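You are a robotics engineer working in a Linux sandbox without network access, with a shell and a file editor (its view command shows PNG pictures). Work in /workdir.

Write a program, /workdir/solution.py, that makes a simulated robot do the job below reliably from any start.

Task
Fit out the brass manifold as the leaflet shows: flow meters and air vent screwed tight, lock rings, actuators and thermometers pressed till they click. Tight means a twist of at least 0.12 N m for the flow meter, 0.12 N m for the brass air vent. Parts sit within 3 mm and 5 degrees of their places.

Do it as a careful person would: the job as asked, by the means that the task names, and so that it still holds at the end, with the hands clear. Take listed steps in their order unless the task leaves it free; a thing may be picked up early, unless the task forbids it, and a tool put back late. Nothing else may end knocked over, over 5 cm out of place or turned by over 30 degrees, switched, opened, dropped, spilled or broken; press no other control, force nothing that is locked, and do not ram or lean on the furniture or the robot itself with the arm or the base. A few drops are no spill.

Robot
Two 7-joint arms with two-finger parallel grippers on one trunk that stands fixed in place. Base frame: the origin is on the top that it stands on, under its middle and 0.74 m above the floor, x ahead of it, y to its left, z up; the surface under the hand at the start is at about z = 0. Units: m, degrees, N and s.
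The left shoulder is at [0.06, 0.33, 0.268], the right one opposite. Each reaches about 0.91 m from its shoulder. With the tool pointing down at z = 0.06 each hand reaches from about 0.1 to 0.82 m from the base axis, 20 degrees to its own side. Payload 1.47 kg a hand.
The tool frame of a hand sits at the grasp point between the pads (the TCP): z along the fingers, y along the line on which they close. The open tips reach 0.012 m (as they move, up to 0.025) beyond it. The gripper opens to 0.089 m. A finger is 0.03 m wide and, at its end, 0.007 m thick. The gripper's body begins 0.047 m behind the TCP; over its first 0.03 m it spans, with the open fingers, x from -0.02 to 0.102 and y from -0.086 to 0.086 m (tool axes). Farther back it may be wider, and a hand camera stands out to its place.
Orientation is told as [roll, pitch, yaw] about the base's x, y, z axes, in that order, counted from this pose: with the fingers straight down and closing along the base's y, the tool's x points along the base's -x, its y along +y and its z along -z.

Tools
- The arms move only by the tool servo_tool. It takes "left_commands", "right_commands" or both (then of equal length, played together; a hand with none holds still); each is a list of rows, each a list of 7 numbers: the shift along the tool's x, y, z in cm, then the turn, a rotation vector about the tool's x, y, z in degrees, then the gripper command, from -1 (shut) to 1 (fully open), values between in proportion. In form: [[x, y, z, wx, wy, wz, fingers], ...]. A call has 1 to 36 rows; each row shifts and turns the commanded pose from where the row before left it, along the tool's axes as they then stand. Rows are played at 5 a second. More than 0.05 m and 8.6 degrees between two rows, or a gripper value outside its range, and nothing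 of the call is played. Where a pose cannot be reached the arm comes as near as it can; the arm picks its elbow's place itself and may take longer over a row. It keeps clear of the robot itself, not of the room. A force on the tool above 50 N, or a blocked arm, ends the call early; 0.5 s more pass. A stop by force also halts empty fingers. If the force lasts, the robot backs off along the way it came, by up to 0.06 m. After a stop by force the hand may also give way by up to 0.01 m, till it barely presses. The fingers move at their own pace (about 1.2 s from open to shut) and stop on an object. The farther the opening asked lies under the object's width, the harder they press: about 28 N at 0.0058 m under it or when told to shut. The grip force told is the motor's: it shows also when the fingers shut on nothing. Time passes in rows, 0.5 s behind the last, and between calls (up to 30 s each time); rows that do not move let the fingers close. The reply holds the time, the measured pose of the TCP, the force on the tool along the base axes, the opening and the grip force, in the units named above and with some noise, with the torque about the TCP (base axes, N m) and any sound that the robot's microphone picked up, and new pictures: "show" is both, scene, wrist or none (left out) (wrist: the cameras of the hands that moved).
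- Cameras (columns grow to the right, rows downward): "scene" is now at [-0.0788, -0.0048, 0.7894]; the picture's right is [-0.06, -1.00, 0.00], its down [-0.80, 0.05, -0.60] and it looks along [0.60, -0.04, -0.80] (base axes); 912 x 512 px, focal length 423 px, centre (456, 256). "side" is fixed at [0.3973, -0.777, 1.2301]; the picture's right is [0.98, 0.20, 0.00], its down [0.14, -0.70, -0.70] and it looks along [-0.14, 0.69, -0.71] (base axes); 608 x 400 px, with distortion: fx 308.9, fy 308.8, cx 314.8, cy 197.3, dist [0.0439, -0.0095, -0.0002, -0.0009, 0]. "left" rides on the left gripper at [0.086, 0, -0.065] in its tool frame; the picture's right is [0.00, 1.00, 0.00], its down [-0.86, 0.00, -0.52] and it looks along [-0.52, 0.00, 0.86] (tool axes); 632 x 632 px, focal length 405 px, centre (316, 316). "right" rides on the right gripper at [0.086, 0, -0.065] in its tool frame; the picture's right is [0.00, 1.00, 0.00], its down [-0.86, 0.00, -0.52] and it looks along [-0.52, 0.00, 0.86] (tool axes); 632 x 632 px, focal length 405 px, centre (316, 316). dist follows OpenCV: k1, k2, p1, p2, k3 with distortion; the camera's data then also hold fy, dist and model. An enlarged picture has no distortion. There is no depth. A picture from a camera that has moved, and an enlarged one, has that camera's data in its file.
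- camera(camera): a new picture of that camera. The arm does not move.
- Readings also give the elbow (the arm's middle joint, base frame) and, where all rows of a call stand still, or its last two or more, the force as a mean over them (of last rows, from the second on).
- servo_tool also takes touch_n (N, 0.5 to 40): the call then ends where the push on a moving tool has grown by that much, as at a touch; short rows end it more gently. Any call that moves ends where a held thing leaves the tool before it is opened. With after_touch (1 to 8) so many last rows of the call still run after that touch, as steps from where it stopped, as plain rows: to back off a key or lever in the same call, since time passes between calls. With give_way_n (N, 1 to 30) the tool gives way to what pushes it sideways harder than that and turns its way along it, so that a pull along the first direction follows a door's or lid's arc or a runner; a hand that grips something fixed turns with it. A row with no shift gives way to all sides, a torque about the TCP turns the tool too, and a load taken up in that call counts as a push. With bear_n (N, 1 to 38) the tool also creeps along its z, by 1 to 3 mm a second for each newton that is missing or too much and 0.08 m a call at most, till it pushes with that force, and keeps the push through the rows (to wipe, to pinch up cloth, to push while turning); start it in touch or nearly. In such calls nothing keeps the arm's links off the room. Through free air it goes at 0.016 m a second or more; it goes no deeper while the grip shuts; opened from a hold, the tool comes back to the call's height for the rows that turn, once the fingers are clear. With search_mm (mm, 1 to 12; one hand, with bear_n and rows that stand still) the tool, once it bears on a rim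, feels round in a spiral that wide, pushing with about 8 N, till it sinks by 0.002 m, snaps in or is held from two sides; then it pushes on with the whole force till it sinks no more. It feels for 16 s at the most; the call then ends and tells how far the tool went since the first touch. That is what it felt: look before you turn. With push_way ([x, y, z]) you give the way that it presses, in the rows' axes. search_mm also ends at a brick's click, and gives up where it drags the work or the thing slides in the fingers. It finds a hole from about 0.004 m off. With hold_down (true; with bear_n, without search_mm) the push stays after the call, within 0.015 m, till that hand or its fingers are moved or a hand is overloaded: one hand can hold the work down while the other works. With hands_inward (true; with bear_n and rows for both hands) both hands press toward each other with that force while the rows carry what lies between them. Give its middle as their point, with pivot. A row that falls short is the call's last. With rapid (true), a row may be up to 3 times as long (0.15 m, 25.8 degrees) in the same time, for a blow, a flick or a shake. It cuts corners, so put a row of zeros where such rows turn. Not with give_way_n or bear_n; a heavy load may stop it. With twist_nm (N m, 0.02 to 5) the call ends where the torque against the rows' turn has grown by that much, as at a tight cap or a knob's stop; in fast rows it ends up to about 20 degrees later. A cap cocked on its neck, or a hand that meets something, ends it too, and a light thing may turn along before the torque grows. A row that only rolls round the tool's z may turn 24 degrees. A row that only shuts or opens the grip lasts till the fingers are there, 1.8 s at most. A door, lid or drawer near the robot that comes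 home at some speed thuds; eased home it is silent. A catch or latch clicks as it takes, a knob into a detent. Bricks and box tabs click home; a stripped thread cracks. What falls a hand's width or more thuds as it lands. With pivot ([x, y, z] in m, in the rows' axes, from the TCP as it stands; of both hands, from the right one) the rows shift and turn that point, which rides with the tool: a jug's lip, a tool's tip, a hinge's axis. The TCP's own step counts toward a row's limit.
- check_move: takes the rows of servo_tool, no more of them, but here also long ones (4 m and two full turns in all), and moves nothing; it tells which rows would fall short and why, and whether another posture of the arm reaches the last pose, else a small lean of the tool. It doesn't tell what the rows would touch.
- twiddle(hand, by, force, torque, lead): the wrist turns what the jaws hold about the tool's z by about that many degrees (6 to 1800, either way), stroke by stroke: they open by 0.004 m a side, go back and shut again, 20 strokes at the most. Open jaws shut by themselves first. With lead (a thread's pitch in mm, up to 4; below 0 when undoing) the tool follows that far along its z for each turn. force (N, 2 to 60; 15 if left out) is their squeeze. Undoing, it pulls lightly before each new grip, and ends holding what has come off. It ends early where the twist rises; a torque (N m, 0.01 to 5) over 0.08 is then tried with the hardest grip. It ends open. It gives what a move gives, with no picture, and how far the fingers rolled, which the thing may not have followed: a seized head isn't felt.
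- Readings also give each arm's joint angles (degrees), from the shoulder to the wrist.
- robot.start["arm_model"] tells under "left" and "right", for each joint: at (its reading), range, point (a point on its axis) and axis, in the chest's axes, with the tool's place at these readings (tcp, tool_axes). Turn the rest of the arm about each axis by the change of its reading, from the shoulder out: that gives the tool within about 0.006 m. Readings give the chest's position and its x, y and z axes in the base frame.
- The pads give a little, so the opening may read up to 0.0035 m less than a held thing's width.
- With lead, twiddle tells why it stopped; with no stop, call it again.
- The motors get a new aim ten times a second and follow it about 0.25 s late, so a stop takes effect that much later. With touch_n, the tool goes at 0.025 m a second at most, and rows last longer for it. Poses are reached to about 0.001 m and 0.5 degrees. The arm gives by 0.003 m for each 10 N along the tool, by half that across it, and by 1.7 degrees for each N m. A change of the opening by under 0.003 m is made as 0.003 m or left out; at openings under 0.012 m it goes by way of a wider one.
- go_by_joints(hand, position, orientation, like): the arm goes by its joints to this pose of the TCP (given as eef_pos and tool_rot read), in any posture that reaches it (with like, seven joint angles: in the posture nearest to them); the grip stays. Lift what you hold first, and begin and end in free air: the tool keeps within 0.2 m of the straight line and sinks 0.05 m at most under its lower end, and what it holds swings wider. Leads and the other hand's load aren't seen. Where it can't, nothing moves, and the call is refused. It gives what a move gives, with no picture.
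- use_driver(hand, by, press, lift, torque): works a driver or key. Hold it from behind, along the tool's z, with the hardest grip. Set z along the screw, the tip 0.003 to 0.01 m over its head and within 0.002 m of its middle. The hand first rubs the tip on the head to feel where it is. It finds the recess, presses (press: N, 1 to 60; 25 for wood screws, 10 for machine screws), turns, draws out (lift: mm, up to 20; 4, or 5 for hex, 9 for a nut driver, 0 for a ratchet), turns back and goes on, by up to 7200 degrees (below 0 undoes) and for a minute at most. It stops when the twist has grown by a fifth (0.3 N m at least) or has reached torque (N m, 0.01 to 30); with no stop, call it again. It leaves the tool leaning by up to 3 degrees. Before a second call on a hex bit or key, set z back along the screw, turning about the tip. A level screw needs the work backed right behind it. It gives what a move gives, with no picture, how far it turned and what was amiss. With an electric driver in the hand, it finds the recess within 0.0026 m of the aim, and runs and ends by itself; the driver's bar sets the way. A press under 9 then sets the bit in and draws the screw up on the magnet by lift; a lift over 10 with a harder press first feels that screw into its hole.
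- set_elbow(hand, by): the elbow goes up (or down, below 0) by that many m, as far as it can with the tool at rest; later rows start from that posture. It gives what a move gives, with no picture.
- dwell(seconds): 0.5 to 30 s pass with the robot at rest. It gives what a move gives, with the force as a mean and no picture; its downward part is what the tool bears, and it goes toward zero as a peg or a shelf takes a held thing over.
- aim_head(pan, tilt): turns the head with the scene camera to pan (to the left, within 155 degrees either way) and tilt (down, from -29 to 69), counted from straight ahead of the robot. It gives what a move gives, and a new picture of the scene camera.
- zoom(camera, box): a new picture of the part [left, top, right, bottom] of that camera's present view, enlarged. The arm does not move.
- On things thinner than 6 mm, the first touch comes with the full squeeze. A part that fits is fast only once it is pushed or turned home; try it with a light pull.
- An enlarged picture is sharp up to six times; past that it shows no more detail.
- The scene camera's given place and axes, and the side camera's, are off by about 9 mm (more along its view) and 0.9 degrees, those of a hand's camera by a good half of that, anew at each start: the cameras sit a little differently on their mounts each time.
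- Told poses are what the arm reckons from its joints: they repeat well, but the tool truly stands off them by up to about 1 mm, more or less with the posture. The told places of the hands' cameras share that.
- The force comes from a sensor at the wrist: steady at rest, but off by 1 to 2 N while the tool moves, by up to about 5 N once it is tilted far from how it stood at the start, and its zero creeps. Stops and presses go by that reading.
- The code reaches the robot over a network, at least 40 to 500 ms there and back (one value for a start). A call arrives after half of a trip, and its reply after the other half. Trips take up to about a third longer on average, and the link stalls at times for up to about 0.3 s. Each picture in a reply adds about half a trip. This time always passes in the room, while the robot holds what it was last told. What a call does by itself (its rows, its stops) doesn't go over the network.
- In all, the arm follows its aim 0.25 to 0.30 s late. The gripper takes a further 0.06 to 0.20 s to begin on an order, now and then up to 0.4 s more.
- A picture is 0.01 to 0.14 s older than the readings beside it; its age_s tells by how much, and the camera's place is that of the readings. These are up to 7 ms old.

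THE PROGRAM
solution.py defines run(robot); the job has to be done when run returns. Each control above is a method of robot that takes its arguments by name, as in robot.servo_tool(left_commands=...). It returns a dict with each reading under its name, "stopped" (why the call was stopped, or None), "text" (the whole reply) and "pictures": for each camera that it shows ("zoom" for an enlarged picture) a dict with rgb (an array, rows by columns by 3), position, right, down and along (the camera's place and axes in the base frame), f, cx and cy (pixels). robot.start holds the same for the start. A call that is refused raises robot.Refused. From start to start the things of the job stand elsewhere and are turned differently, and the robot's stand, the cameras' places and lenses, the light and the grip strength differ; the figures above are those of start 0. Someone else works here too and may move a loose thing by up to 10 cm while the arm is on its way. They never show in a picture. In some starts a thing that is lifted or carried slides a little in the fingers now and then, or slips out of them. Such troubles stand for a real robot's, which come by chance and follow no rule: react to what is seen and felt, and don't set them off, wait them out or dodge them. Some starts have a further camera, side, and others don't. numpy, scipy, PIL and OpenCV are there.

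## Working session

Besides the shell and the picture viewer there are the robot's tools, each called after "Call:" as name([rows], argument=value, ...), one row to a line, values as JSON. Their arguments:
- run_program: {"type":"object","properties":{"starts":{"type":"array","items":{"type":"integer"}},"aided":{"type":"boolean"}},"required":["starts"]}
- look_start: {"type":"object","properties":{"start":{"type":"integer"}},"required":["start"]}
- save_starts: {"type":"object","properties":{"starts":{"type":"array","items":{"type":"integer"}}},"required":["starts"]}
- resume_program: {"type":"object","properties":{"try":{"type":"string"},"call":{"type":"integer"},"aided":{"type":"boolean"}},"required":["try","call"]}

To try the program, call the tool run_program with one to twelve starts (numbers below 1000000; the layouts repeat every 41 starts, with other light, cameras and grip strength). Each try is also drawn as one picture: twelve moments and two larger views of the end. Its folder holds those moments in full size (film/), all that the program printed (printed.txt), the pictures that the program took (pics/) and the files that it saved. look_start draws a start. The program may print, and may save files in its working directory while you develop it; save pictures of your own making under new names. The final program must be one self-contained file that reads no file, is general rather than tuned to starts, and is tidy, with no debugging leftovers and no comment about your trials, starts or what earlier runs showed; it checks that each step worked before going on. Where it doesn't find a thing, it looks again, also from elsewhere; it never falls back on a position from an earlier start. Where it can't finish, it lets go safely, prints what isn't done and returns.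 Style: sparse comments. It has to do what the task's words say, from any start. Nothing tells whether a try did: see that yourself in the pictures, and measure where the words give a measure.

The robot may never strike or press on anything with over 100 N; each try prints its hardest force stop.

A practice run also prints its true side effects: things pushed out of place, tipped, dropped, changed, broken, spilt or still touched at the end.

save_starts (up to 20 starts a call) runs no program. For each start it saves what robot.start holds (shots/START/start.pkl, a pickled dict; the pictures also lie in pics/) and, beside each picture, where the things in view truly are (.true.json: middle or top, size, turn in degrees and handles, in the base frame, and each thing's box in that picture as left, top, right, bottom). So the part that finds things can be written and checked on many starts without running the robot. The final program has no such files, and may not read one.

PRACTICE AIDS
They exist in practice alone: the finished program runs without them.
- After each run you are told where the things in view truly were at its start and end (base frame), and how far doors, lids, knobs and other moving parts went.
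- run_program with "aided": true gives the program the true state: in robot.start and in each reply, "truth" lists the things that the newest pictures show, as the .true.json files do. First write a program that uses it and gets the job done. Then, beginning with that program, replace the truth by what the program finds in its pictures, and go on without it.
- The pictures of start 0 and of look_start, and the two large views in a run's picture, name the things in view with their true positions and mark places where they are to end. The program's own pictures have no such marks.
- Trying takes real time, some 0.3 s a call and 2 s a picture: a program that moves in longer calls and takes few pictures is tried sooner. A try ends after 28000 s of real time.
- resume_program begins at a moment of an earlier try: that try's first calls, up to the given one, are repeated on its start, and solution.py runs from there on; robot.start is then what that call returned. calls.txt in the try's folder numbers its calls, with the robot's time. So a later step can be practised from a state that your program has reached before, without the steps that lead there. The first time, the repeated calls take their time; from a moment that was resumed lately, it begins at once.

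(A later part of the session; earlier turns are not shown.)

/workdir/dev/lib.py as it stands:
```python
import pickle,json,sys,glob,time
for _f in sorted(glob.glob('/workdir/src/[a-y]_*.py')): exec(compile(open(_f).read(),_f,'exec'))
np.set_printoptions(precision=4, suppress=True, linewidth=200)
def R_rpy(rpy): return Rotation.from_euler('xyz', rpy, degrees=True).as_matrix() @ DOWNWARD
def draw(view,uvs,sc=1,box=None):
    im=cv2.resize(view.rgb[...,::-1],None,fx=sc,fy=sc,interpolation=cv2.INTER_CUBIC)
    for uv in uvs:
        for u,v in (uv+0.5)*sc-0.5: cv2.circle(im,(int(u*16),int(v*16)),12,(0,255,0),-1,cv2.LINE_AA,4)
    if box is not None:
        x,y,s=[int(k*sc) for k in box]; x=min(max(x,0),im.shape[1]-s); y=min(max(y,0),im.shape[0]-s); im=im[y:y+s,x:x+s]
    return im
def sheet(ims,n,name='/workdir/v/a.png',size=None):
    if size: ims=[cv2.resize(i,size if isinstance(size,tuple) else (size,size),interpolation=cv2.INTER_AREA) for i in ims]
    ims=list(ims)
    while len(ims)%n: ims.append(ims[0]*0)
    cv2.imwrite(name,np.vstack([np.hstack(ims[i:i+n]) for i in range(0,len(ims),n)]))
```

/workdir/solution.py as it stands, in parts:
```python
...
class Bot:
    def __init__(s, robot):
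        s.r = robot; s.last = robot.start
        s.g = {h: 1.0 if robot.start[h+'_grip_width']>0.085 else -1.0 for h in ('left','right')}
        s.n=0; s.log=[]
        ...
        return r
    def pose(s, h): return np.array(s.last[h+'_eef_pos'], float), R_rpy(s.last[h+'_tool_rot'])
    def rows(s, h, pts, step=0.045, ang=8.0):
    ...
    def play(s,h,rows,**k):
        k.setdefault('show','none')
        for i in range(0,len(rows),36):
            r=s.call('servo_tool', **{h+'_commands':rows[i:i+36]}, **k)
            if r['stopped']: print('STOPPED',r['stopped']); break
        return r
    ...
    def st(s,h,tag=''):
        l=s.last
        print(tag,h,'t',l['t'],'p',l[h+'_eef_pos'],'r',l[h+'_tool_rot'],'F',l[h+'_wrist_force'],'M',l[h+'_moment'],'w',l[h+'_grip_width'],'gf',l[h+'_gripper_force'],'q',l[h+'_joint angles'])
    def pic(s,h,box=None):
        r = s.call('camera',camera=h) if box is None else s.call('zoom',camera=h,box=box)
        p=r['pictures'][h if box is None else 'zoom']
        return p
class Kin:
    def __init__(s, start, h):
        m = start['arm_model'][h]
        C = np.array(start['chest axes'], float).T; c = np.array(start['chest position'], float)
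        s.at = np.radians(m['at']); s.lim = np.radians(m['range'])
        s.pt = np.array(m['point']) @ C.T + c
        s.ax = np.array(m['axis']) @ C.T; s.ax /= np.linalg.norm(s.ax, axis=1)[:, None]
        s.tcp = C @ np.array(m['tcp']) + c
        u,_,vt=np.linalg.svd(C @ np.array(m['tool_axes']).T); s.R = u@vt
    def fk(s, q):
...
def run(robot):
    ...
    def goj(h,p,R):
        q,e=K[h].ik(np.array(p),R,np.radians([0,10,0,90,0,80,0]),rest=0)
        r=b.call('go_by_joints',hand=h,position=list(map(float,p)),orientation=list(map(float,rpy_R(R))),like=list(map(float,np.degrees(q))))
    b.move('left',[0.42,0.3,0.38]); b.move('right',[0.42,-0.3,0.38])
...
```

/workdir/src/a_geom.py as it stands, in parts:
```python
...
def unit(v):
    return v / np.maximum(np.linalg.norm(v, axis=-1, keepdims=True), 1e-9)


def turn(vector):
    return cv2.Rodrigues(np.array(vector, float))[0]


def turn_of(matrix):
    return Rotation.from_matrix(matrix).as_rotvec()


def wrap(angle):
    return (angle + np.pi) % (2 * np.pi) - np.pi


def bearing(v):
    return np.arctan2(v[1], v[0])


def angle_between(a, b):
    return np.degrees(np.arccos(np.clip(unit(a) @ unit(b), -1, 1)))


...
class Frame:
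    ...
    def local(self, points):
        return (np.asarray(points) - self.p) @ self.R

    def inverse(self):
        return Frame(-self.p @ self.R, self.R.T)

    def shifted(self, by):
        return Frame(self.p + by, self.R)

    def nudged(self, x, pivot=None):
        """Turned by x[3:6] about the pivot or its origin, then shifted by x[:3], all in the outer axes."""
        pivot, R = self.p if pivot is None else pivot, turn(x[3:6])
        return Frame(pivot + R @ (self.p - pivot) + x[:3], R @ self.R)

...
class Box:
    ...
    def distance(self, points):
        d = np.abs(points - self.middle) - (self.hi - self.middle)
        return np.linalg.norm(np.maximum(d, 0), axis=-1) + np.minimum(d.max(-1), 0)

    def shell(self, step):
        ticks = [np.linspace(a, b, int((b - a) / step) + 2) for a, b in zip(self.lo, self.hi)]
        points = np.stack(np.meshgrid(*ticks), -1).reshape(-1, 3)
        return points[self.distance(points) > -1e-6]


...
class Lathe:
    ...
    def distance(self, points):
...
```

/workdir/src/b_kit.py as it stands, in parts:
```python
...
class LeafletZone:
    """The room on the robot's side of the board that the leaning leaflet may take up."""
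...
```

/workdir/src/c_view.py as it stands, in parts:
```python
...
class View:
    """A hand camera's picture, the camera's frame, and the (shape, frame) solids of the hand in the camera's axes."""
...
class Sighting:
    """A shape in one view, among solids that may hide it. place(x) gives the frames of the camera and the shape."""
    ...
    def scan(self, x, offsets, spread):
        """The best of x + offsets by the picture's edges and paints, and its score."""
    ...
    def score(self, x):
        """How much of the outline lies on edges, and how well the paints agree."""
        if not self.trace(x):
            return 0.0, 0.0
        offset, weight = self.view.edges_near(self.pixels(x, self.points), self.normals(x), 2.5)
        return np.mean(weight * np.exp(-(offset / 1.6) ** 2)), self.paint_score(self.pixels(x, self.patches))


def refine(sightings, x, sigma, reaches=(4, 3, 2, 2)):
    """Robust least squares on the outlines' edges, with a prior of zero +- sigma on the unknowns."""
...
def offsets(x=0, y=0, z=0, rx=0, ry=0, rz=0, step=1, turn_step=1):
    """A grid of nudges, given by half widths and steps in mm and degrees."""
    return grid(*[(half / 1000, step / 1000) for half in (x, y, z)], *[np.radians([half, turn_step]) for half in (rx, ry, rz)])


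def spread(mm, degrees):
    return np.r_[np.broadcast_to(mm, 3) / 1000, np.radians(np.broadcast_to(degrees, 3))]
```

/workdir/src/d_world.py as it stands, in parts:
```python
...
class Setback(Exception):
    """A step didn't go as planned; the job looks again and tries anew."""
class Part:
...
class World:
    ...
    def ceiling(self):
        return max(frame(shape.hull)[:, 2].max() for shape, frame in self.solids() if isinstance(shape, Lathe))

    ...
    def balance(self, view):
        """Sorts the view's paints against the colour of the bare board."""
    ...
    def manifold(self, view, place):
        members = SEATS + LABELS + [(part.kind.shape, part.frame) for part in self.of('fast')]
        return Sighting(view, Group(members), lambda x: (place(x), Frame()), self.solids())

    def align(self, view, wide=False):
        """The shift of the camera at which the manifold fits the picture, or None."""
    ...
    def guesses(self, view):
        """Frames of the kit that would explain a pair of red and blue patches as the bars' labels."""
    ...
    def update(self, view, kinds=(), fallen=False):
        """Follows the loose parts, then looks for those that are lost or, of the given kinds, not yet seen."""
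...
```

```bash
cd /workdir; cat > src/e_arm.py <<'E'
# ---------------------------------------------------------------- the arms

OPEN = 0.089


def reach_of_tips(width):
    """How far the finger tips stand beyond the TCP at this opening."""
    return 0.055 * np.sqrt(1 - (0.645 - (OPEN - width) / 0.11) ** 2) - 0.030


def finger_boxes(width, pad=0):
    """Pads, their backs, knuckles and links in the tool's axes, grown by pad mm."""
    inner, tip = 500 * width, 1000 * reach_of_tips(width)
    sizes = ((15.5, 7.2, 0, 45), (9, 14.5, 8, 45), (13, 22, 44, 52), (13, 32, 52, 62), (13, 42, 62, 100))
    return [Box((-x - pad, x + pad), (side * (inner - pad / 2), side * (inner + y + pad)), (tip - z1, tip - z0 + pad))
            for x, y, z0, z1 in sizes for side in (-1, 1)]


HAND_BODY = np.vstack([box.shell(0.011) for box in (Box((-22, 22), (-45, 45), (-80, -47)), Box((22, 103), (-46, 46), (-120, -47)),
                                                    Box((-42, 42), (-62, 62), (-170, -80)))])


def hand_points(width):
    return np.vstack([box.shell(0.006) for box in finger_boxes(width)] + [HAND_BODY])


def grasp_on(kind, lean, bite):
    """The tool in a part's axes: leaning camera up by so many degrees, the tips so far past the pinch point."""
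    R = DOWNWARD @ turn([0, np.radians(lean), 0])
    return Frame(kind.pinch * UP + R[:, 2] * (bite - reach_of_tips(kind.width)), R)


class Chain:
    """An arm's kinematics in the base frame."""

    def __init__(self, start, hand):
        model = start['arm_model'][hand]
        chest = Frame(start['chest position'], np.array(start['chest axes']).T)
        self.zero, self.limits = np.radians(model['at']), np.radians(model['range'])
        self.points, self.axes = chest(model['point']), unit(np.array(model['axis']) @ chest.R.T)
        self.tool = chest * Frame(model['tcp'], Rotation.from_matrix(np.array(model['tool_axes']).T).as_matrix())
        self.shoulder = self.points[1]

    def forward(self, q):
        frame, points, axes = Frame(), [], []
        for point, axis, angle in zip(self.points, self.axes, q - self.zero):
            points.append(frame(point))
            axes.append(frame.R @ axis)
            R = turn(axis * angle)
            frame = frame * Frame(point - R @ point, R)
        return frame * self.tool, np.array(points), np.array(axes)

    def solve(self, goal):
        """Joint angles with the elbow straight above the arm and room to every limit, or None."""
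        q = np.radians([0, 15, 0, 110, 0, 55, 0])
        tool, _, axes = self.forward(q)
        q[0] = wrap(bearing(goal.p - self.shoulder) - bearing(tool.p - self.shoulder)) * axes[0, 2]
        tool, _, axes = self.forward(q)
        q[6] = wrap(bearing(goal.R[:, 1]) - bearing(tool.R[:, 1])) * axes[6, 2]
        low = np.maximum(self.limits[:, 0] + 0.1, np.radians([-180, -90, -1, 42, -130, -95, -155]))
        high = np.minimum(self.limits[:, 1] - 0.1, np.radians([180, 120, 1, 180, 130, 180, 155]))
        for _ in range(30):
            tool, points, axes = self.forward(q)
            miss = np.r_[goal.p - tool.p, 0.2 * turn_of(goal.R @ tool.R.T)]
            if np.linalg.norm(miss) < 3e-4:
                return q if abs(q[5]) > 0.2 else None
            J = np.vstack([np.cross(axes, tool.p - points).T, 0.2 * axes.T]) * [1, 1, 0, 1, 1, 1, 1]
            step = J.T @ np.linalg.solve(J @ J.T + 1e-4 * np.eye(6), miss)
            q = np.clip(q + step * min(1, 0.4 / np.abs(step).max()), low, high)
        return None

    def links(self, q):
        """Points along the middle of the arm, from halfway up the upper arm to the hand."""
        tool, points, _ = self.forward(q)
        bends = [(points[1] + points[2]) / 2, points[2], points[3], points[5], points[6], tool([0, 0, -0.15])]
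        return np.vstack([np.linspace(a, b, 8) for a, b in zip(bends, bends[1:])])


class Arm:
    """One arm with its hand and camera. Frames are in the kit's axes, as this arm finds them."""

    def __init__(self, robot, hand, world, readings):
        self.robot, self.hand, self.world, self.readings = robot, hand, world, readings
        self.chain = Chain(robot.start, hand)
        self.kit, self.calibrated, self.parked = Frame(), False, False
        picture = robot.start['pictures'][hand]
        axes = Rotation.from_matrix(np.array([picture['right'], picture['down'], picture['along']]).T)
        self.mount = self.eye = self.told.inverse() * Frame(picture['position'], axes.as_matrix())
        self.opening = OPEN
        self.part = self.hold = None

    def read(self, name):
        return np.array(self.readings[f'{self.hand}_{name}'], float)

    @property
    def told(self):
        return Frame(self.read('eef_pos'), Rotation.from_euler('xyz', self.read('tool_rot'), degrees=True).as_matrix() @ DOWNWARD)

    @property
    def tool(self):
        return self.kit.inverse() * self.told

    @property
    def force(self):
        return self.read('wrist_force') @ self.kit.R

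    @property
    def shoulder(self):
        return self.kit.local(self.chain.shoulder)

    def call(self, control, **arguments):
        try:
            reply = getattr(self.robot, control)(**arguments)
        except self.robot.Refused as refusal:
            raise Setback(f'{control} was refused: {refusal}')
        self.readings.update(reply)
        if self.part and (self.read('grip_width') < self.part.kind.width / 2 or 'left the tool' in (reply['stopped'] or '')):
            part = self.part
            part.frame, part.state, self.part = self.tool * self.hold, 'lost', None
            raise Setback(f'the {part.kind.name} slipped out of the fingers')
        return reply

    def play(self, rows, **options):
        """Plays rows of shift (m) and turn (radians) in the tool's axes."""
        fingers = 2 * self.opening / OPEN - 1
        rows = [[float(v) for v in (*row[:3] * 100, *np.degrees(row[3:]), fingers)] for row in rows]
        for first in range(0, len(rows), 36):
            reply = self.call('servo_tool', **{f'{self.hand}_commands': rows[first:first + 36], 'show': 'none', **options})
            if reply['stopped']:
                break
        return reply

    def rows(self, goals, step):
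        rows, last = [], self.tool
        for goal in goals:
            shift, swing = goal.p - last.p, turn_of(last.R.T @ goal.R)
            n = int(max(np.linalg.norm(shift) / step, np.degrees(np.linalg.norm(swing)) / 8)) + 1
            rows += [np.r_[shift @ last.R @ turn(swing * i / n), swing] / n for i in range(n)]
            last = goal
        return rows

    def move(self, *goals, step=0.035, **options):
        reply = self.play(self.rows(goals, step), **options)
        if reply['stopped']:
            raise Setback(f"the {self.hand} arm was stopped: {reply['stopped']}")
        return reply

    def miss(self, goal):
        return np.linalg.norm(goal.p - self.tool.p) + 0.05 * np.linalg.norm(turn_of(goal.R @ self.tool.R.T))

    def settle(self, goal, within=0.0006):
        for _ in range(3):
            if self.miss(goal) > within:
                self.move(goal, touch_n=10)
        if self.miss(goal) > 0.003:
            raise Setback(f'the {self.hand} arm falls short')

    def feel(self, goal, newtons, step=0.005):
        """Moves towards the goal; true if something was touched on the way."""
        return bool(self.play(self.rows([goal], step), touch_n=newtons)['stopped'])

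    def grip(self, opening):
        if opening != self.opening:
            self.opening = opening
            self.play([np.zeros(6)])

    def let_go(self, state, opening):
        part, self.part = self.part, None
        part.frame, part.state = self.tool * self.hold, state
        self.grip(opening)

    def look(self):
        picture = self.play([np.zeros(6)], show='wrist')['pictures'][self.hand]
        hand = [(box, self.eye.inverse()) for box in finger_boxes(float(self.read('grip_width')), 1)]
        if self.part:
            hand.append((self.part.kind.shape, self.eye.inverse() * self.hold))
        view = View(picture, self.tool * self.eye, hand)
        self.world.balance(view)
        return view

    def correct(self, view, x):
        """Takes over a nudge of the camera that the manifold's picture asks for."""
        self.kit = self.kit * view.camera * view.camera.nudged(x, 0.1 * UP).inverse()
        view.camera = view.camera.nudged(x, 0.1 * UP)

    def joints_for(self, tool):
        q = self.chain.solve(self.kit * tool)
        if q is not None:
            links = self.kit.local(self.chain.links(q))
            if gap(links, self.world.solids() + [(LeafletZone, Frame())], 0.07).min() > 0.055:
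                return q
        return None

    def load(self):
        points = hand_points(float(self.read('grip_width')))
        return np.vstack([points, self.hold(self.part.kind.shape.hull)]) if self.part else points

    def above(self, tool, points=None):
        """The tool raised till everything that it carries clears everything on the board."""
        lowest = tool(self.load() if points is None else points)[:, 2].min()
        return tool.shifted(UP * max(0, self.world.ceiling() + 0.015 - lowest))

    def rise(self):
        goal = self.above(self.tool)
        if goal.p[2] > self.tool.p[2] + 0.003:
            self.move(self.tool.shifted(UP * min(0.015, goal.p[2] - self.tool.p[2])), step=0.008)
            self.move(goal, step=0.025)

    def travel(self, goal):
        """Over the top of everything to a goal in free air, turning the way that the joints allow."""
        self.parked = False
        self.rise()
        start, q0, q1 = self.tool, np.radians(self.read('joint angles')), self.chain.solve(self.kit * goal)
        if q1 is None:
            raise Setback(f'the {self.hand} arm does not reach')
        points, path = self.load(), []
        n = int(max(np.linalg.norm(goal.p - start.p) / 0.034, np.degrees(np.abs(q1 - q0).max()) / 9)) + 1
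        for share in np.arange(1, n) / n:
            R = self.kit.R.T @ self.chain.forward(q0 + share * (q1 - q0))[0].R
            tool = self.above(Frame(start.p + share * (goal.p - start.p), R), points)
            while self.calibrated and LeafletZone.distance(tool(points)).min() < 0.005:
                tool = tool.shifted(0.01 * UP)
            path.append(tool)
        self.move(*path, goal, step=0.045)
        if self.miss(goal) > 0.006 or abs(self.read('joint angles')[2]) > 60:
            self.repose(goal)

    def repose(self, goal):
        """Takes the elbow-up posture by the joints, well above the work."""
        toward = unit((self.shoulder - goal.p) * [1, 1, 0]) * max(0, np.linalg.norm((self.shoulder - goal.p)[:2]) - 0.55)
        high = goal.shifted(toward + UP * max(0, 0.36 - goal.p[2]))
        q = self.chain.solve(self.kit * high)
        if q is None:
            raise Setback(f'the {self.hand} arm does not reach')
        self.move(Frame(high.p, self.tool.R))
        self.by_joints(self.kit * high, q)
        self.move(goal)

    def by_joints(self, told, q):
        angles = Rotation.from_matrix(told.R @ DOWNWARD).as_euler('xyz', degrees=True)
        self.call('go_by_joints', hand=self.hand, position=told.p.tolist(), orientation=angles.tolist(), like=np.degrees(q).tolist())

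    def outward(self, point, swing=0, lean=0):
        """The tool at a point, its camera swung so many degrees from straight away from the shoulder."""
        heading = bearing(np.array(point) - self.shoulder) + np.radians(180 + swing)
        return Frame(point, turn(UP * heading) @ DOWNWARD @ turn([0, np.radians(lean), 0]))

    def resting_place(self):
        return self.outward(self.kit.local([0.42, self.chain.shoulder[1] * 1.15, 0.38]))

    def unfold(self):
        goal = self.resting_place()
        self.move(self.tool.shifted(UP * max(0, goal.p[2] - self.tool.p[2])), Frame(goal.p, self.tool.R))
        self.by_joints(self.kit * goal, self.chain.solve(self.kit * goal))
        self.parked = True

    def park(self):
        if not self.parked:
            self.travel(self.resting_place())
            self.parked = True

    def stance(self, frame, grasp, width, part=None, upright=None):
        """The best tool pose for this grasp of a part at this frame, as (cost, tool), or None."""
        if frame.axis[2] ** 2 > 0.97:
            spins = np.radians(np.arange(0, 360, 10))
        else:
            level = frame.R.T @ np.cross(UP, frame.axis)
            spins = bearing(level) + np.radians([90, -90])
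        points = hand_points(width)
        solids = self.world.solids(part) + [(LeafletZone, Frame())]
        tools = [frame * Frame(R=turn(UP * spin)) * grasp for spin in spins]
        swings = [(wrap(bearing(np.cross(t.R[:, 1], -UP)) - bearing(t.p - self.shoulder)) / 1.6) ** 2 for t in tools]
        best = None
        for cost, tool in sorted(zip(swings, tools), key=lambda option: option[0]):
            if tool.axis[2] > 0.1 or best and cost > best[0]:
                continue
            swept = np.vstack([tool(points), tool(points[::3]) + 0.015 * UP, tool(points[1::3]) + 0.04 * UP])
            gaps = np.array([gap(swept, [solid], 0.009).min() for solid in solids])
            cost += np.sum((1 - gaps / 0.009) ** 2) * 4
            if gaps.min() > 0.0012 and (not best or cost < best[0]):
                carried = np.vstack([points, grasp.inverse()(np.zeros((1, 3)))])
                if self.joints_for(tool) is not None and self.joints_for(self.above(tool, carried)) is not None:
                    best = cost, tool
        return best


E
cat > src/f_job.py <<'E'
# ---------------------------------------------------------------- the job

class Job:
    def __init__(self, robot):
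        self.world, readings = World(), dict(robot.start)
        self.arms = [Arm(robot, hand, self.world, readings) for hand in HANDS]

    def nearest(self, *points):
        return sorted(self.arms, key=lambda arm: max(np.linalg.norm((p - arm.shoulder)[:2]) for p in points))

    def use(self, arm):
        for other in self.arms:
            if other is not arm:
                other.park()
        if not arm.calibrated:
            self.calibrate(arm)
        return arm

    # ------------------------------------------------------------ looking

    def find_kit(self):
        for arm in self.arms:
            arm.kit, arm.calibrated = Frame(), False
        spots = [(x, y, side) for x, y in ((0.5, 0.17), (0.66, 0.2), (0.5, 0.4), (0.38, 0.1)) for side in (-1, 1)]
        for x, y, side in spots:
            arm, other = self.arms[::side]
            other.park()
            arm.travel(arm.outward([x, side * y, 0.37], lean=30))
            view = arm.look()
            for guess in list(self.world.guesses(view)):
                view.camera = guess.inverse() * arm.told * arm.eye
                x = self.world.align(view, wide=True)
                if x is not None:
                    arm.kit = guess
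                    arm.correct(view, x)
                    arm.kit = other.kit = Frame(arm.kit.p * [1, 1, 0], turn(UP * bearing(arm.kit.R[:, 0])))
                    return
        raise Setback('the manifold is not in sight')

    def vantage(self, arm, target, height, swing=0, lean=0):
        """A pose within reach from which the camera has the target well in view."""
        tool = arm.outward(target * [1, 1, 0] + height * UP, swing, lean)
        ray = (tool * arm.eye).R @ unit(np.array([0, -0.2, 1]))
        camera = (tool * arm.eye).p
        tool = tool.shifted((target - camera - ray * (target[2] - camera[2]) / ray[2]) * [1, 1, 0])
        for back in np.arange(0, 0.16, 0.02):
            goal = arm.above(tool.shifted(back * unit((arm.shoulder - tool.p) * [1, 1, 0])))
            if arm.joints_for(goal) is not None and LeafletZone.distance(goal(arm.load())).min() > 0.01:
                return goal
        return None

    def calibrate(self, arm):
        """Finds the kit's frame and the camera's place on the hand from several sides of the manifold."""
        arm.grip(OPEN)
        shots = []
        for swing, lean, height in ((0, 30, 0.24), (95, 0, 0.21), (0, 0, 0.2), (-95, 0, 0.21), (50, 15, 0.2), (-50, 15, 0.2)):
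            goal = self.vantage(arm, np.array([0, -0.02, 0.1]), height, swing, lean)
            if goal is not None and len(shots) < 4:
                arm.travel(goal)
                view = arm.look()
                x = self.world.align(view, wide=True)
                if x is not None:
                    shots.append((view, arm.tool, x))
        if len(shots) < 3:
            raise Setback(f'the {arm.hand} camera does not make out the manifold')

        def camera(x, i):
            tool = Frame().nudged(x[:6], 0.1 * UP) * shots[i][1]
            return (tool * arm.eye.nudged(x[6:12])).nudged(x[12 + 6 * i:18 + 6 * i], 0.1 * UP)

        sightings = [self.world.manifold(shot[0], lambda x, i=i: camera(x, i)) for i, shot in enumerate(shots)]
        sigma = np.r_[spread((30, 30, 1.5), (0.1, 0.1, 5)), spread(5, 0.6), np.tile(spread(0.4, 0.06), len(shots))]
        x = refine(sightings, np.r_[np.zeros(12), np.ravel([shot[2] for shot in shots])], sigma, (3, 3, 2, 2))
        arm.kit = arm.kit * Frame().nudged(x[:6], 0.1 * UP).inverse()
        arm.eye, arm.calibrated = arm.eye.nudged(x[6:12]), True

    def survey(self, target, kinds=(), fallen=False, swing=0, lean=25):
        for arm in self.nearest(target):
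            goal = self.vantage(arm, target, 0.2, swing, lean)
            if goal is not None:
                self.use(arm).grip(OPEN)
                arm.travel(goal)
                self.world.update(arm.look(), kinds, fallen)
                return

    def find(self, kind):
        """A loose part of the kind; looks where one was last, then all over the board and from other sides."""
        if not self.world.of('loose', kind):
            spots = [part.frame.p * [1, 1, 0] for part in self.world.of('lost', kind)]
            spots += sorted(np.array([[0, -0.26, 0], [0, 0.26, 0], [0, 0, 0]]),
                            key=lambda spot: np.linalg.norm(spot - spots[0]) if spots else 0)
            for (swing, lean), spot in itertools.product(((0, 25), (70, 10), (-70, 10)), spots):
                self.survey(spot + 0.03 * UP, [kind], True, swing, lean)
                if self.world.of('loose', kind):
                    break
        return self.world.of('loose', kind)

    def check_hold(self, arm, view):
        """Measures how the held part sits in the fingers."""
        shape, tool, hold = arm.part.kind.shape, arm.tool, arm.hold
        pinch = hold(arm.part.kind.pinch * UP)
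        fingers_only, view.hand = view.hand, view.hand[:-1]
        sighting = Sighting(view, shape, lambda x: (view.camera, tool * hold.nudged(x, pinch)), [])
        x = refine([sighting], sighting.scan(np.zeros(6), offsets(1.5, 0.5, 1.5, ry=2, step=0.5), 2)[0], HOLD_SPREAD)
        far = sighting.scan(np.zeros(6), offsets(8, 0, 10, ry=16, turn_step=2), 3)[0]
        far = refine([sighting], sighting.scan(far, offsets(2, 0.5, 2, ry=3, step=0.5), 2)[0], HOLD_SPREAD * 3)
        near_score, far_score = sighting.score(x)[0], sighting.score(far)[0]
        if max(near_score, far_score) > 0.25:
            arm.hold = hold.nudged(far if far_score > near_score + 0.06 else x, pinch)
        view.hand = fingers_only

    # ------------------------------------------------------------ planning

    def plan(self, part, seat):
        """An arm, a grasp, an opening and a tool pose with which the part can be both taken and brought to the seat."""
        kind = part.kind
        leans = (0, 12, 24, 34, -15, 44, -30, 55, 66, -45, 78, 90)
        for lean, slack, arm in itertools.product(leans, (0.014, 0.008), self.nearest(part.middle, seat.p)):
            for bite in (0.006, 0.003, 0):
                grasp = grasp_on(kind, lean, bite)
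                take = arm.stance(part.frame, grasp, kind.width + slack, part)
                if take and arm.stance(seat, grasp, kind.width + 0.006, part):
                    return arm, grasp, kind.width + slack, take[1]
        return None

    # ------------------------------------------------------------ handling

    def aim_at(self, arm, part, tool):
        """Looks again; gives the tool pose moved along with the part."""
        before = part.middle
        self.world.update(arm.look())
        if part.state != 'loose' or np.linalg.norm(part.middle - before) > 0.005:
            raise Setback(f'the {part.kind.name} is no longer where it was')
        return tool.shifted(part.middle - before)

    def pick(self, part, arm, grasp, opening, tool):
        self.use(arm).grip(opening)
        arm.travel(arm.above(tool))
        tool = self.aim_at(arm, part, tool)
        headroom = part.frame(part.kind.shape.hull)[:, 2].max() + 0.01 - tool(arm.load())[:, 2].min()
        for lift in (headroom, 0):
            if arm.feel(tool.shifted(lift * UP), 6):
                raise Setback('the fingers met something on the way down')
            tool = self.aim_at(arm, part, tool)
        arm.settle(tool)
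        arm.grip(0)
        if abs(arm.read('grip_width') - part.kind.width) > 0.003:
            arm.grip(min(OPEN, max(opening, arm.read('grip_width') + 0.01)))
            raise Setback(f'the fingers did not close on the {part.kind.name} as they should')
        hold = arm.tool.inverse() * part.frame
        hold = hold.shifted([0, -hold(part.kind.pinch * UP)[1], 0])
        arm.part, arm.hold, part.state = part, hold, 'held'
        arm.rise()

    def bring(self, arm, seat):
        """Carries the held part to just over the seat's mouth; gives the tool pose at which it rests in the seat."""
        kind = arm.part.kind
        stance = arm.stance(seat, arm.hold.inverse(), kind.width + 0.006)
        if stance is None:
            raise Setback(f'the {kind.name} can not be brought to its place in this grip')

        def pose():
            tool = stance[1]
            tool = Frame(tool.p, turn(np.cross((tool * arm.hold).axis, UP)) @ tool.R)
            return tool.shifted(seat.p - tool(arm.hold.p))

        arm.travel(arm.above(pose()))
        view = arm.look()
        self.check_hold(arm, view)
        x = self.world.align(view)
        if x is not None:
            arm.correct(view, x)
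        mouth = pose().shifted(UP * (kind.entry - seat.p[2] + 0.004))
        if arm.feel(mouth, 6):
            raise Setback(f'the {kind.name} met something on the way down')
        arm.settle(mouth)
        return pose()

    def push(self, arm, rest_force, newtons, depth):
        """Bears down in steps, giving way sideways, till the part clicks, is down at the depth or takes the force."""
        for _ in range(16):
            force = arm.force - rest_force
            if (arm.tool * arm.hold).p[2] < depth or force[2] > newtons - 1.5:
                return False
            more = min(newtons - force[2], 7)
            shift = np.r_[np.clip(force[:2] * 0.00025, -0.001, 0.001), -0.00042 * more]
            if 'heard' in arm.play([np.r_[shift @ arm.tool.R / 3, 0, 0, 0]] * 3, touch_n=12):
                return True
        return False

    def unload(self, arm, rest_force):
        for _ in range(5):
            force = arm.force - rest_force
            if np.linalg.norm(force) < 2.5:
                return
            arm.play([np.r_[force * [0.00025, 0.00025, 0.00038] @ arm.tool.R / 2, 0, 0, 0]] * 2)

    def insert(self, arm, seat):
        """Lowers the held part into its seat; gives the force reading of the unloaded hand."""
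        kind = arm.part.kind
        tool = self.bring(arm, seat)
        rest_force, deep_enough = arm.force, kind.rest + 0.0016
        for _ in range(3):
            arm.feel(tool.shifted(-0.003 * UP), 4, step=0.002)
            self.push(arm, rest_force, 9, min(deep_enough, (arm.tool * arm.hold).p[2] - 0.002) if (arm.tool * arm.hold).p[2] > deep_enough else deep_enough)
            self.unload(arm, rest_force)
            if (arm.tool * arm.hold).p[2] < deep_enough:
                return rest_force
        raise Setback(f'the {kind.name} did not enter its seat')

    def press(self, arm, rest_force):
        kind = arm.part.kind
        clicked = self.push(arm, rest_force, 40, kind.home - 0.008)
        self.unload(arm, rest_force)
        arm.let_go('fast' if clicked else 'seated', kind.width + 0.008)
        if not clicked:
            raise Setback(f'the {kind.name} did not click')

    def screw(self, part, seat):
        kind = part.kind
        arm = next((arm for arm in self.arms if arm.part is part and arm.tool.axis[2] < -0.997), None)
        if arm:
            arm.part, part.frame, part.state = None, seat, 'seated'
        else:
            arm = self.take_hold(part, seat)
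        for _ in range(2):
            reply = arm.call('twiddle', hand=arm.hand, by=1440, force=20, torque=0.2, lead=2.0)
            arm.opening = float(arm.read('grip_width'))
            if reply['stopped']:
                break
        if 'twist' not in (reply['stopped'] or ''):
            raise Setback(f'the {kind.name} did not come tight')
        part.state = 'fast'
        return arm

    def take_hold(self, part, seat):
        """Puts upright open fingers round a part that rests in its seat."""
        kind = part.kind
        for arm in self.arms:
            if arm.part:
                arm.let_go('seated', kind.width + 0.01)
                arm.rise()
        for arm in self.nearest(seat.p):
            stance = arm.stance(seat, grasp_on(kind, 0, 0.006), kind.width + 0.012, part)
            if stance:
                self.use(arm).grip(kind.width + 0.012)
                arm.travel(arm.above(stance[1]))
                view = arm.look()
                x = self.world.align(view)
                if x is not None:
                    arm.correct(view, x)
                if arm.feel(stance[1], 6):
                    raise Setback('the fingers met something on the way down')
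                arm.settle(stance[1])
                return arm
        raise Setback(f'no hand reaches the {kind.name} from above')

    def inspect(self, arm, part, seat):
        arm.rise()
        part.frame = Frame(np.r_[seat.p[:2], part.kind.home])
        view = arm.look()
        self.world.update(view)

    def fit(self, kind, seat):
        arm = next((arm for arm in self.arms if arm.part), None)
        if arm is None:
            parts = sorted(self.find(kind), key=lambda part: (part.frame.axis[2] < 0.99, part.frame.p[0]))
            for part in parts:
                plan = self.plan(part, seat)
                if plan:
                    self.pick(part, *plan)
                    arm = plan[0]
                    break
            else:
                raise Setback(f'there is no {kind.name} that a hand can take')
        part = arm.part
        rest_force = self.insert(arm, seat)
        if kind.screwed:
            arm = self.screw(part, seat)
        else:
            self.press(arm, rest_force)
        self.inspect(arm, part, seat)

    def persist(self, action, *arguments):
        for _ in range(6):
            try:
                action(*arguments)
                return True
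            except Setback as setback:
                print(f'{setback}; trying again')
                self.withdraw()
        return False

    def withdraw(self):
        for arm in self.arms:
            try:
                if not arm.parked:
                    arm.rise()
            except Setback as setback:
                print(setback)

    def prepare(self):
        for arm in self.arms:
            if not arm.parked:
                arm.unfold()
        self.find_kit()
        for y in (0.26, -0.26):
            self.survey(np.array([0, y, 0.03]), KINDS)

    def run(self):
        undone = list(LEAFLET)
        if self.persist(self.prepare):
            undone = [(kind, x, y) for kind, x, y in LEAFLET if not self.persist(self.fit, kind, at(x, y, 1000 * kind.rest))]
        for arm in self.arms:
            self.persist(arm.park)
        for kind, x, y in undone:
            print(f"Not done: the {kind.name} on the {'FLOW' if x == FLOW else 'RETURN'} bar, {y} mm from the middle loop.")
        if not undone:
            print('The manifold is fitted out.')


HOLD_SPREAD = spread((1.5, 0.4, 1.5), (0.3, 1.5, 0.3))


def run(robot):
    Job(robot).run()
E
cat > dev/z_dev.py <<'E'


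# ================================================================ development logging
import pickle, time, traceback
np.set_printoptions(precision=1, suppress=True, linewidth=220)
LOG = open('log.txt', 'w', buffering=1)
REC = []
NAMES = {'flow meter': 'flow meter', 'lock ring': 'red lock ring', 'air vent': 'brass air vent', 'actuator': 'white actuator',
         'red thermometer': 'red thermometer', 'blue thermometer': 'blue thermometer'}
_job = [None]
def log(*a): print('%6.1f' % _job[0].arms[0].readings['t'], *a, file=LOG)
def fr(f): return (f.p.copy(), f.R.copy())
def truth_near(arm, kind, p):
    T = [t for t in arm.readings.get('truth', []) if t['name'] == NAMES[kind.name]]
    return min(T, key=lambda t: np.linalg.norm(t['centre'] - p)) if T else None
_call = Arm.call
def call(self, control, **k):
    try:
        r = _call(self, control, **k)
    finally:
        R = self.readings
        rows = k.get(self.hand + '_commands')
        extra = ''
        if self.part and 'truth' in R:
            p = (self.told * self.hold)(self.part.kind.shape.middle); t = truth_near(self, self.part.kind, p)
            if t: extra = 'true-believed %s tilt %s' % ((t['centre'] - p) * 1000, t['tilt'])
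        log(' ', self.hand[0], control[:5], len(rows) if rows else '', {a: b for a, b in k.items() if a in ('touch_n', 'by', 'bear_n', 'twist_nm')} or '', 'p', self.tool.p * 1000,
            'F', self.force, 'M%.2f' % self.read('moment')[2], 'w%.1f' % (1000 * self.read('grip_width')), 'q', self.read('joint angles').round().astype(int), extra)
    if r['stopped'] or 'heard' in r or control == 'twiddle': log('     >>', (r['stopped'] or '')[:110], r.get('heard', ''), r.get('fingers rolled', ''))
    return r
Arm.call = call
_look = Arm.look
def look(self):
    v = _look(self)
    who = [f.name for f in traceback.extract_stack()][-4:-1]
    REC.append(dict(hand=self.hand, t=self.readings['t'], who=who, told=fr(self.told), kit=fr(self.kit), eye=fr(self.eye), width=float(self.read('grip_width')),
                    held=self.part and (self.part.kind.name, fr(self.hold)), truth=self.readings.get('truth'), png=cv2.imencode('.jpg', v.rgb[..., ::-1], [cv2.IMWRITE_JPEG_QUALITY, 97, cv2.IMWRITE_JPEG_SAMPLING_FACTOR, cv2.IMWRITE_JPEG_SAMPLING_FACTOR_444])[1],
                    f=v.focal, parts=[(p.kind.name, p.state, fr(p.frame)) for p in self.world.parts], wood=self.world.wood))
    log('VIEW', len(REC) - 1, who)
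    return v
Arm.look = look
def wrapm(cls, name, after=None):
    f = getattr(cls, name)
    def g(self, *a, **k):
        t = time.process_time()
        if not after: log('==', name, [x.name if isinstance(x, Kind) else x.p * 1000 if isinstance(x, Frame) else x.hand if isinstance(x, Arm) else '' for x in a])
        try: r = f(self, *a, **k)
        except Setback as e:
            if name == 'fit' or name == 'prepare': log('SETBACK', e)
            raise
        if after: log('==', name, '%.1fs' % (time.process_time() - t), after(self, a, r))
        return r
    setattr(cls, name, g)
for n in ('prepare', 'fit', 'pick', 'insert', 'press', 'screw'): wrapm(Job, n)
wrapm(Arm, 'repose')
wrapm(Job, 'calibrate', lambda s, a, r: (a[0].hand, a[0].kit.p * 1000, np.degrees(turn_of(a[0].kit.R)).round(2).tolist(), (a[0].eye.p - a[0].mount.p) * 1000, np.degrees(turn_of(a[0].eye.R @ a[0].mount.R.T))))
wrapm(Job, 'plan', lambda s, a, r: r and (r[0].hand, 'lean %.0f' % angle_between(r[1].axis, -UP), r[1].p * 1000, r[2], 'yaw %.0f' % np.degrees(bearing(r[3].R[:, 0]))))
wrapm(World, 'align', lambda s, a, r: r is not None and (r[:3] * 1000, np.degrees(r[3:])))
wrapm(World, 'search', lambda s, a, r: (a[1].name, a[2], r and (r.p * 1000, r.axis)))
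_ch = Job.check_hold
def ch(self, arm, view):
    h = arm.hold; _ch(self, arm, view)
    log('== hold foot', (arm.hold.p - h.p) * 1000, 'turn', np.degrees(turn_of(arm.hold.R @ h.R.T)))
Job.check_hold = ch
def run(robot):
    job = _job[0] = Job(robot)
    try: job.run()
    finally:
        pickle.dump(REC, open('rec.pkl', 'wb')); print('t', job.arms[0].readings['t'], 'cpu', time.process_time())
E
cat > dev/build.sh <<'E'
#!/bin/sh
cd /workdir; cat src/[a-y]_*.py "$@" > solution.py; python3 -m py_compile solution.py && wc -l solution.py
E
chmod +x dev/build.sh
cat > dev/p1.py <<'E'
exec(open('/workdir/dev/lib.py').read())
class Rb: pass
rb=Rb(); rb.start=pickle.load(open('/workdir/shots/0/start.pkl','rb'))
HOME=[(METER,x,-230,15) for x in(-30,30,90)]+[(RING,x,-305,12) for x in(-50,15,80)]+[(VENT,-90,-230,15)]+[(ACTUATOR,x,225,12) for x in(-75,5,85)]+[(RED_THERMOMETER,70,315,20),(BLUE_THERMOMETER,-10,315,20)]
def sw(arm,t): return np.degrees(wrap(bearing(np.cross(t.R[:, 1], -UP)) - bearing(t.p - arm.shoulder)))
if __name__=='__main__':
  for kit in (Frame([.47,0,0]),Frame([.57,0,0]),Frame([.67,0,0]),Frame([.474,.262,0],turn(UP*np.pi/4))):
    j=Job(rb); print(kit.p)
    for a in j.arms: a.kit=kit
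    print('  vant',[[(v is not None) and 1 for v in (j.vantage(a,np.array([0,-.02,.1]),h,s,l) for s,l,h in((0, 30, 0.24), (95, 0, 0.21), (0, 0, 0.2), (-95, 0, 0.21)))] for a in j.arms])
    j.world.parts=[Part(k,at(*p)) for k,*p in HOME]
    for part,(k,x,y) in zip(j.world.parts,LEAFLET):
        t=time.time(); seat=at(x,y,1000*k.rest); r=j.plan(part,seat)
        if r:
            s=r[0].stance(seat,r[1],k.width+.006,part)
            print('  ',k.name,r[0].hand,'lean %.0f'%angle_between(r[1].axis,-UP),(r[1].p*1000).round(),round(r[2]-k.width,3),'swing %.0f %.0f cost %.1f'%(sw(r[0],r[3]),sw(r[0],s[1]),s[0]),'%.1fs'%(time.time()-t))
        else: print('  ',k.name,None,time.time()-t)
        part.frame=at(x,y,1000*k.home); part.state='fast'
E
python3 dev/p1.py
```

```text
[0.47 0.   0.  ]
  vant [[1, 1, 1, 1], [1, 1, 1, 1]]
   flow meter right lean 0 [ 0.  0. 44.] 0.014 swing 15 3 cost 0.0 0.0s
   flow meter right lean 0 [ 0.  0. 44.] 0.014 swing 7 -3 cost 0.0 0.0s
   flow meter right lean 0 [ 0.  0. 44.] 0.014 swing -1 2 cost 0.0 0.0s
   lock ring right lean 0 [ 0.  0. 27.] 0.014 swing -4 3 cost 0.5 0.2s
   lock ring right lean 0 [ 0.  0. 27.] 0.014 swing -3 -3 cost 0.5 0.2s
   lock ring right lean 0 [ 0.  0. 27.] 0.014 swing -3 2 cost 0.5 0.2s
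   air vent right lean 0 [ 0.  0. 51.] 0.014 swing 3 -1 cost 0.0 0.0s
   actuator left lean 0 [ 0.  0. 46.] 0.014 swing -3 -1 cost 0.0 0.0s
   actuator left lean 0 [ 0.  0. 46.] 0.014 swing 4 -35 cost 0.1 0.1s
   actuator left lean 0 [ 0.  0. 46.] 0.014 swing 2 -39 cost 0.2 0.1s
   red thermometer left lean 0 [ 0.  0. 44.] 0.014 swing 2 1 cost 0.0 0.0s
   blue thermometer left lean 0 [ 0.  0. 44.] 0.014 swing 2 4 cost 0.0 0.0s
[0.57 0.   0.  ]
  vant [[1, 1, 1, 1], [1, 1, 1, 1]]
   flow meter right lean 0 [ 0.  0. 44.] 0.014 swing 18 0 cost 0.0 0.0s
   flow meter right lean 0 [ 0.  0. 44.] 0.014 swing 10 4 cost 0.0 0.0s
   flow meter right lean 0 [ 0.  0. 44.] 0.014 swing 1 8 cost 0.0 0.0s
   lock ring right lean 0 [ 0.  0. 27.] 0.014 swing -3 0 cost 0.5 0.2s
   lock ring right lean 0 [ 0.  0. 27.] 0.014 swing -3 4 cost 0.5 0.2s
   lock ring right lean 0 [ 0.  0. 27.] 0.014 swing -2 8 cost 0.5 0.2s
   air vent right lean 0 [ 0.  0. 51.] 0.014 swing -3 -4 cost 0.0 0.0s
   actuator left lean 0 [ 0.  0. 46.] 0.014 swing 4 4 cost 0.0 0.0s
   actuator left lean 0 [ 0.  0. 46.] 0.014 swing 2 -40 cost 0.2 0.1s
   actuator left lean 0 [ 0.  0. 46.] 0.014 swing 0 -44 cost 0.2 0.1s
   red thermometer left lean 0 [ 0.  0. 44.] 0.014 swing 1 4 cost 0.0 0.0s
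   blue thermometer left lean 12 [ 4.  0. 43.] 0.014 swing 2 -2 cost 0.0 4.7s
[0.67 0.   0.  ]
  vant [[1, 1, 1, 1], [1, 1, 1, 1]]
   flow meter right lean 0 [ 0.  0. 44.] 0.014 swing 20 -4 cost 0.0 0.0s
   flow meter right lean 0 [ 0.  0. 44.] 0.014 swing 11 9 cost 0.0 0.1s
   flow meter right lean 12 [ 4.  0. 43.] 0.014 swing 2 3 cost 0.0 4.6s
   lock ring right lean 0 [ 0.  0. 27.] 0.014 swing -3 -4 cost 0.5 0.2s
   lock ring right lean 0 [ 0.  0. 27.] 0.014 swing -2 9 cost 0.5 0.2s
   lock ring right lean 12 [ 5.  0. 30.] 0.014 swing -2 3 cost 0.1 4.9s
   air vent right lean 12 [ 4.  0. 51.] 0.014 swing -1 1 cost 0.0 4.6s
   actuator left lean 24 [ 7.  0. 44.] 0.014 swing -29 -10 cost 0.0 8.9s
   actuator left lean 24 [ 7.  0. 44.] 0.014 swing 20 -44 cost 0.2 7.5s
   actuator left lean 12 [ 4.  0. 45.] 0.014 swing -1 -47 cost 0.3 4.8s
   red thermometer left lean 12 [ 4.  0. 43.] 0.014 swing 1 -1 cost 0.0 4.5s
   blue thermometer left lean 24 [ 8.  0. 45.] 0.014 swing -39 4 cost 0.5 9.5s
[0.474 0.262 0.   ]
  vant [[1, 1, 1, 1], [1, 1, 1, 1]]
   flow meter left lean 0 [ 0.  0. 44.] 0.014 swing 9 -3 cost 0.0 0.0s
   flow meter left lean 0 [ 0.  0. 44.] 0.014 swing 4 1 cost 0.0 0.0s
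   flow meter left lean 0 [ 0.  0. 44.] 0.014 swing -0 4 cost 0.0 0.0s
   lock ring left lean 0 [ 0.  0. 27.] 0.014 swing 3 -3 cost 0.5 0.2s
   lock ring left lean 12 [ 5.  0. 30.] 0.014 swing -2 1 cost 0.1 5.2s
   lock ring left lean 12 [ 5.  0. 30.] 0.014 swing 3 4 cost 0.1 4.6s
   air vent left lean 0 [ 0.  0. 51.] 0.014 swing 5 -0 cost 0.0 0.0s
   actuator left lean 12 [ 4.  0. 45.] 0.014 swing 115 3 cost 0.0 4.3s
   actuator left lean 0 [ 0.  0. 46.] 0.014 swing 5 -21 cost 0.1 0.1s
   actuator left lean 0 [ 0.  0. 46.] 0.014 swing -1 -26 cost 0.1 0.1s
   red thermometer left lean 0 [ 0.  0. 44.] 0.014 swing 5 -3 cost 0.0 0.0s
   blue thermometer left lean 0 [ 0.  0. 44.] 0.014 swing 6 -3 cost 0.0 0.0s
```

```bash
cd /workdir; python3 - <<'E'
s=open('src/e_arm.py').read()
s=s.replace('''    def solve(self, goal):
        """Joint angles with the elbow straight above the arm and room to every limit, or None."""
''','''    def spans(self, goal):
        """A quick test whether the wrist is near enough to the shoulder."""
        x, y, z = goal.local(self.shoulder)
        return np.hypot(z + 0.247, np.hypot(x, y) - 0.076) < 0.642

    def solve(self, goal):
        """Joint angles with the elbow straight above the arm and room to every limit, or None."""
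''')
s=s.replace('''            if tool.axis[2] > 0.1 or best and cost > best[0]:
                continue
''','''            raised = self.above(tool, carried)
            if tool.axis[2] > 0.1 or best and cost > best[0] or not self.chain.spans(self.kit * raised):
                continue
''')
s=s.replace('''                carried = np.vstack([points, grasp.inverse()(np.zeros((1, 3)))])
                if self.joints_for(tool) is not None and self.joints_for(self.above(tool, carried)) is not None:
''','''                if self.joints_for(tool) is not None and self.joints_for(raised) is not None:
''')
s=s.replace('''        points = hand_points(width)
        solids =''','''        points = hand_points(width)
        carried = np.vstack([points, grasp.inverse().p])
        solids =''')
s=s.replace("def stance(self, frame, grasp, width, part=None, upright=None):","def stance(self, frame, grasp, width, part=None):")
open('src/e_arm.py','w').write(s)
s=open('src/d_world.py').read()
s=s.replace("return max(frame(shape.hull)[:, 2].max() for shape, frame in self.solids() if isinstance(shape, Lathe))","return max(frame.p[2] + max(0, frame.axis[2] * shape.height) for shape, frame in self.solids() if isinstance(shape, Lathe))")
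open('src/d_world.py','w').write(s)
E
python3 dev/p1.py | tail -27 | cut -c1-100 | awk 'NR%3==0'; dev/build.sh dev/z_dev.py
```

```text
   flow meter right lean 0 [ 0.  0. 44.] 0.014 swing 11 9 cost 0.0 0.1s
   lock ring right lean 0 [ 0.  0. 27.] 0.014 swing -2 9 cost 0.5 0.2s
   actuator left lean 24 [ 7.  0. 44.] 0.014 swing -29 -10 cost 0.0 0.3s
   red thermometer left lean 12 [ 4.  0. 43.] 0.014 swing 1 -1 cost 0.0 0.2s
  vant [[1, 1, 1, 1], [1, 1, 1, 1]]
   flow meter left lean 0 [ 0.  0. 44.] 0.014 swing -0 4 cost 0.0 0.0s
   lock ring left lean 12 [ 5.  0. 30.] 0.014 swing 3 4 cost 0.1 0.2s
   actuator left lean 0 [ 0.  0. 46.] 0.014 swing 5 -21 cost 0.1 0.1s
   blue thermometer left lean 0 [ 0.  0. 44.] 0.014 swing 6 -3 cost 0.0 0.0s
1316 solution.py
```

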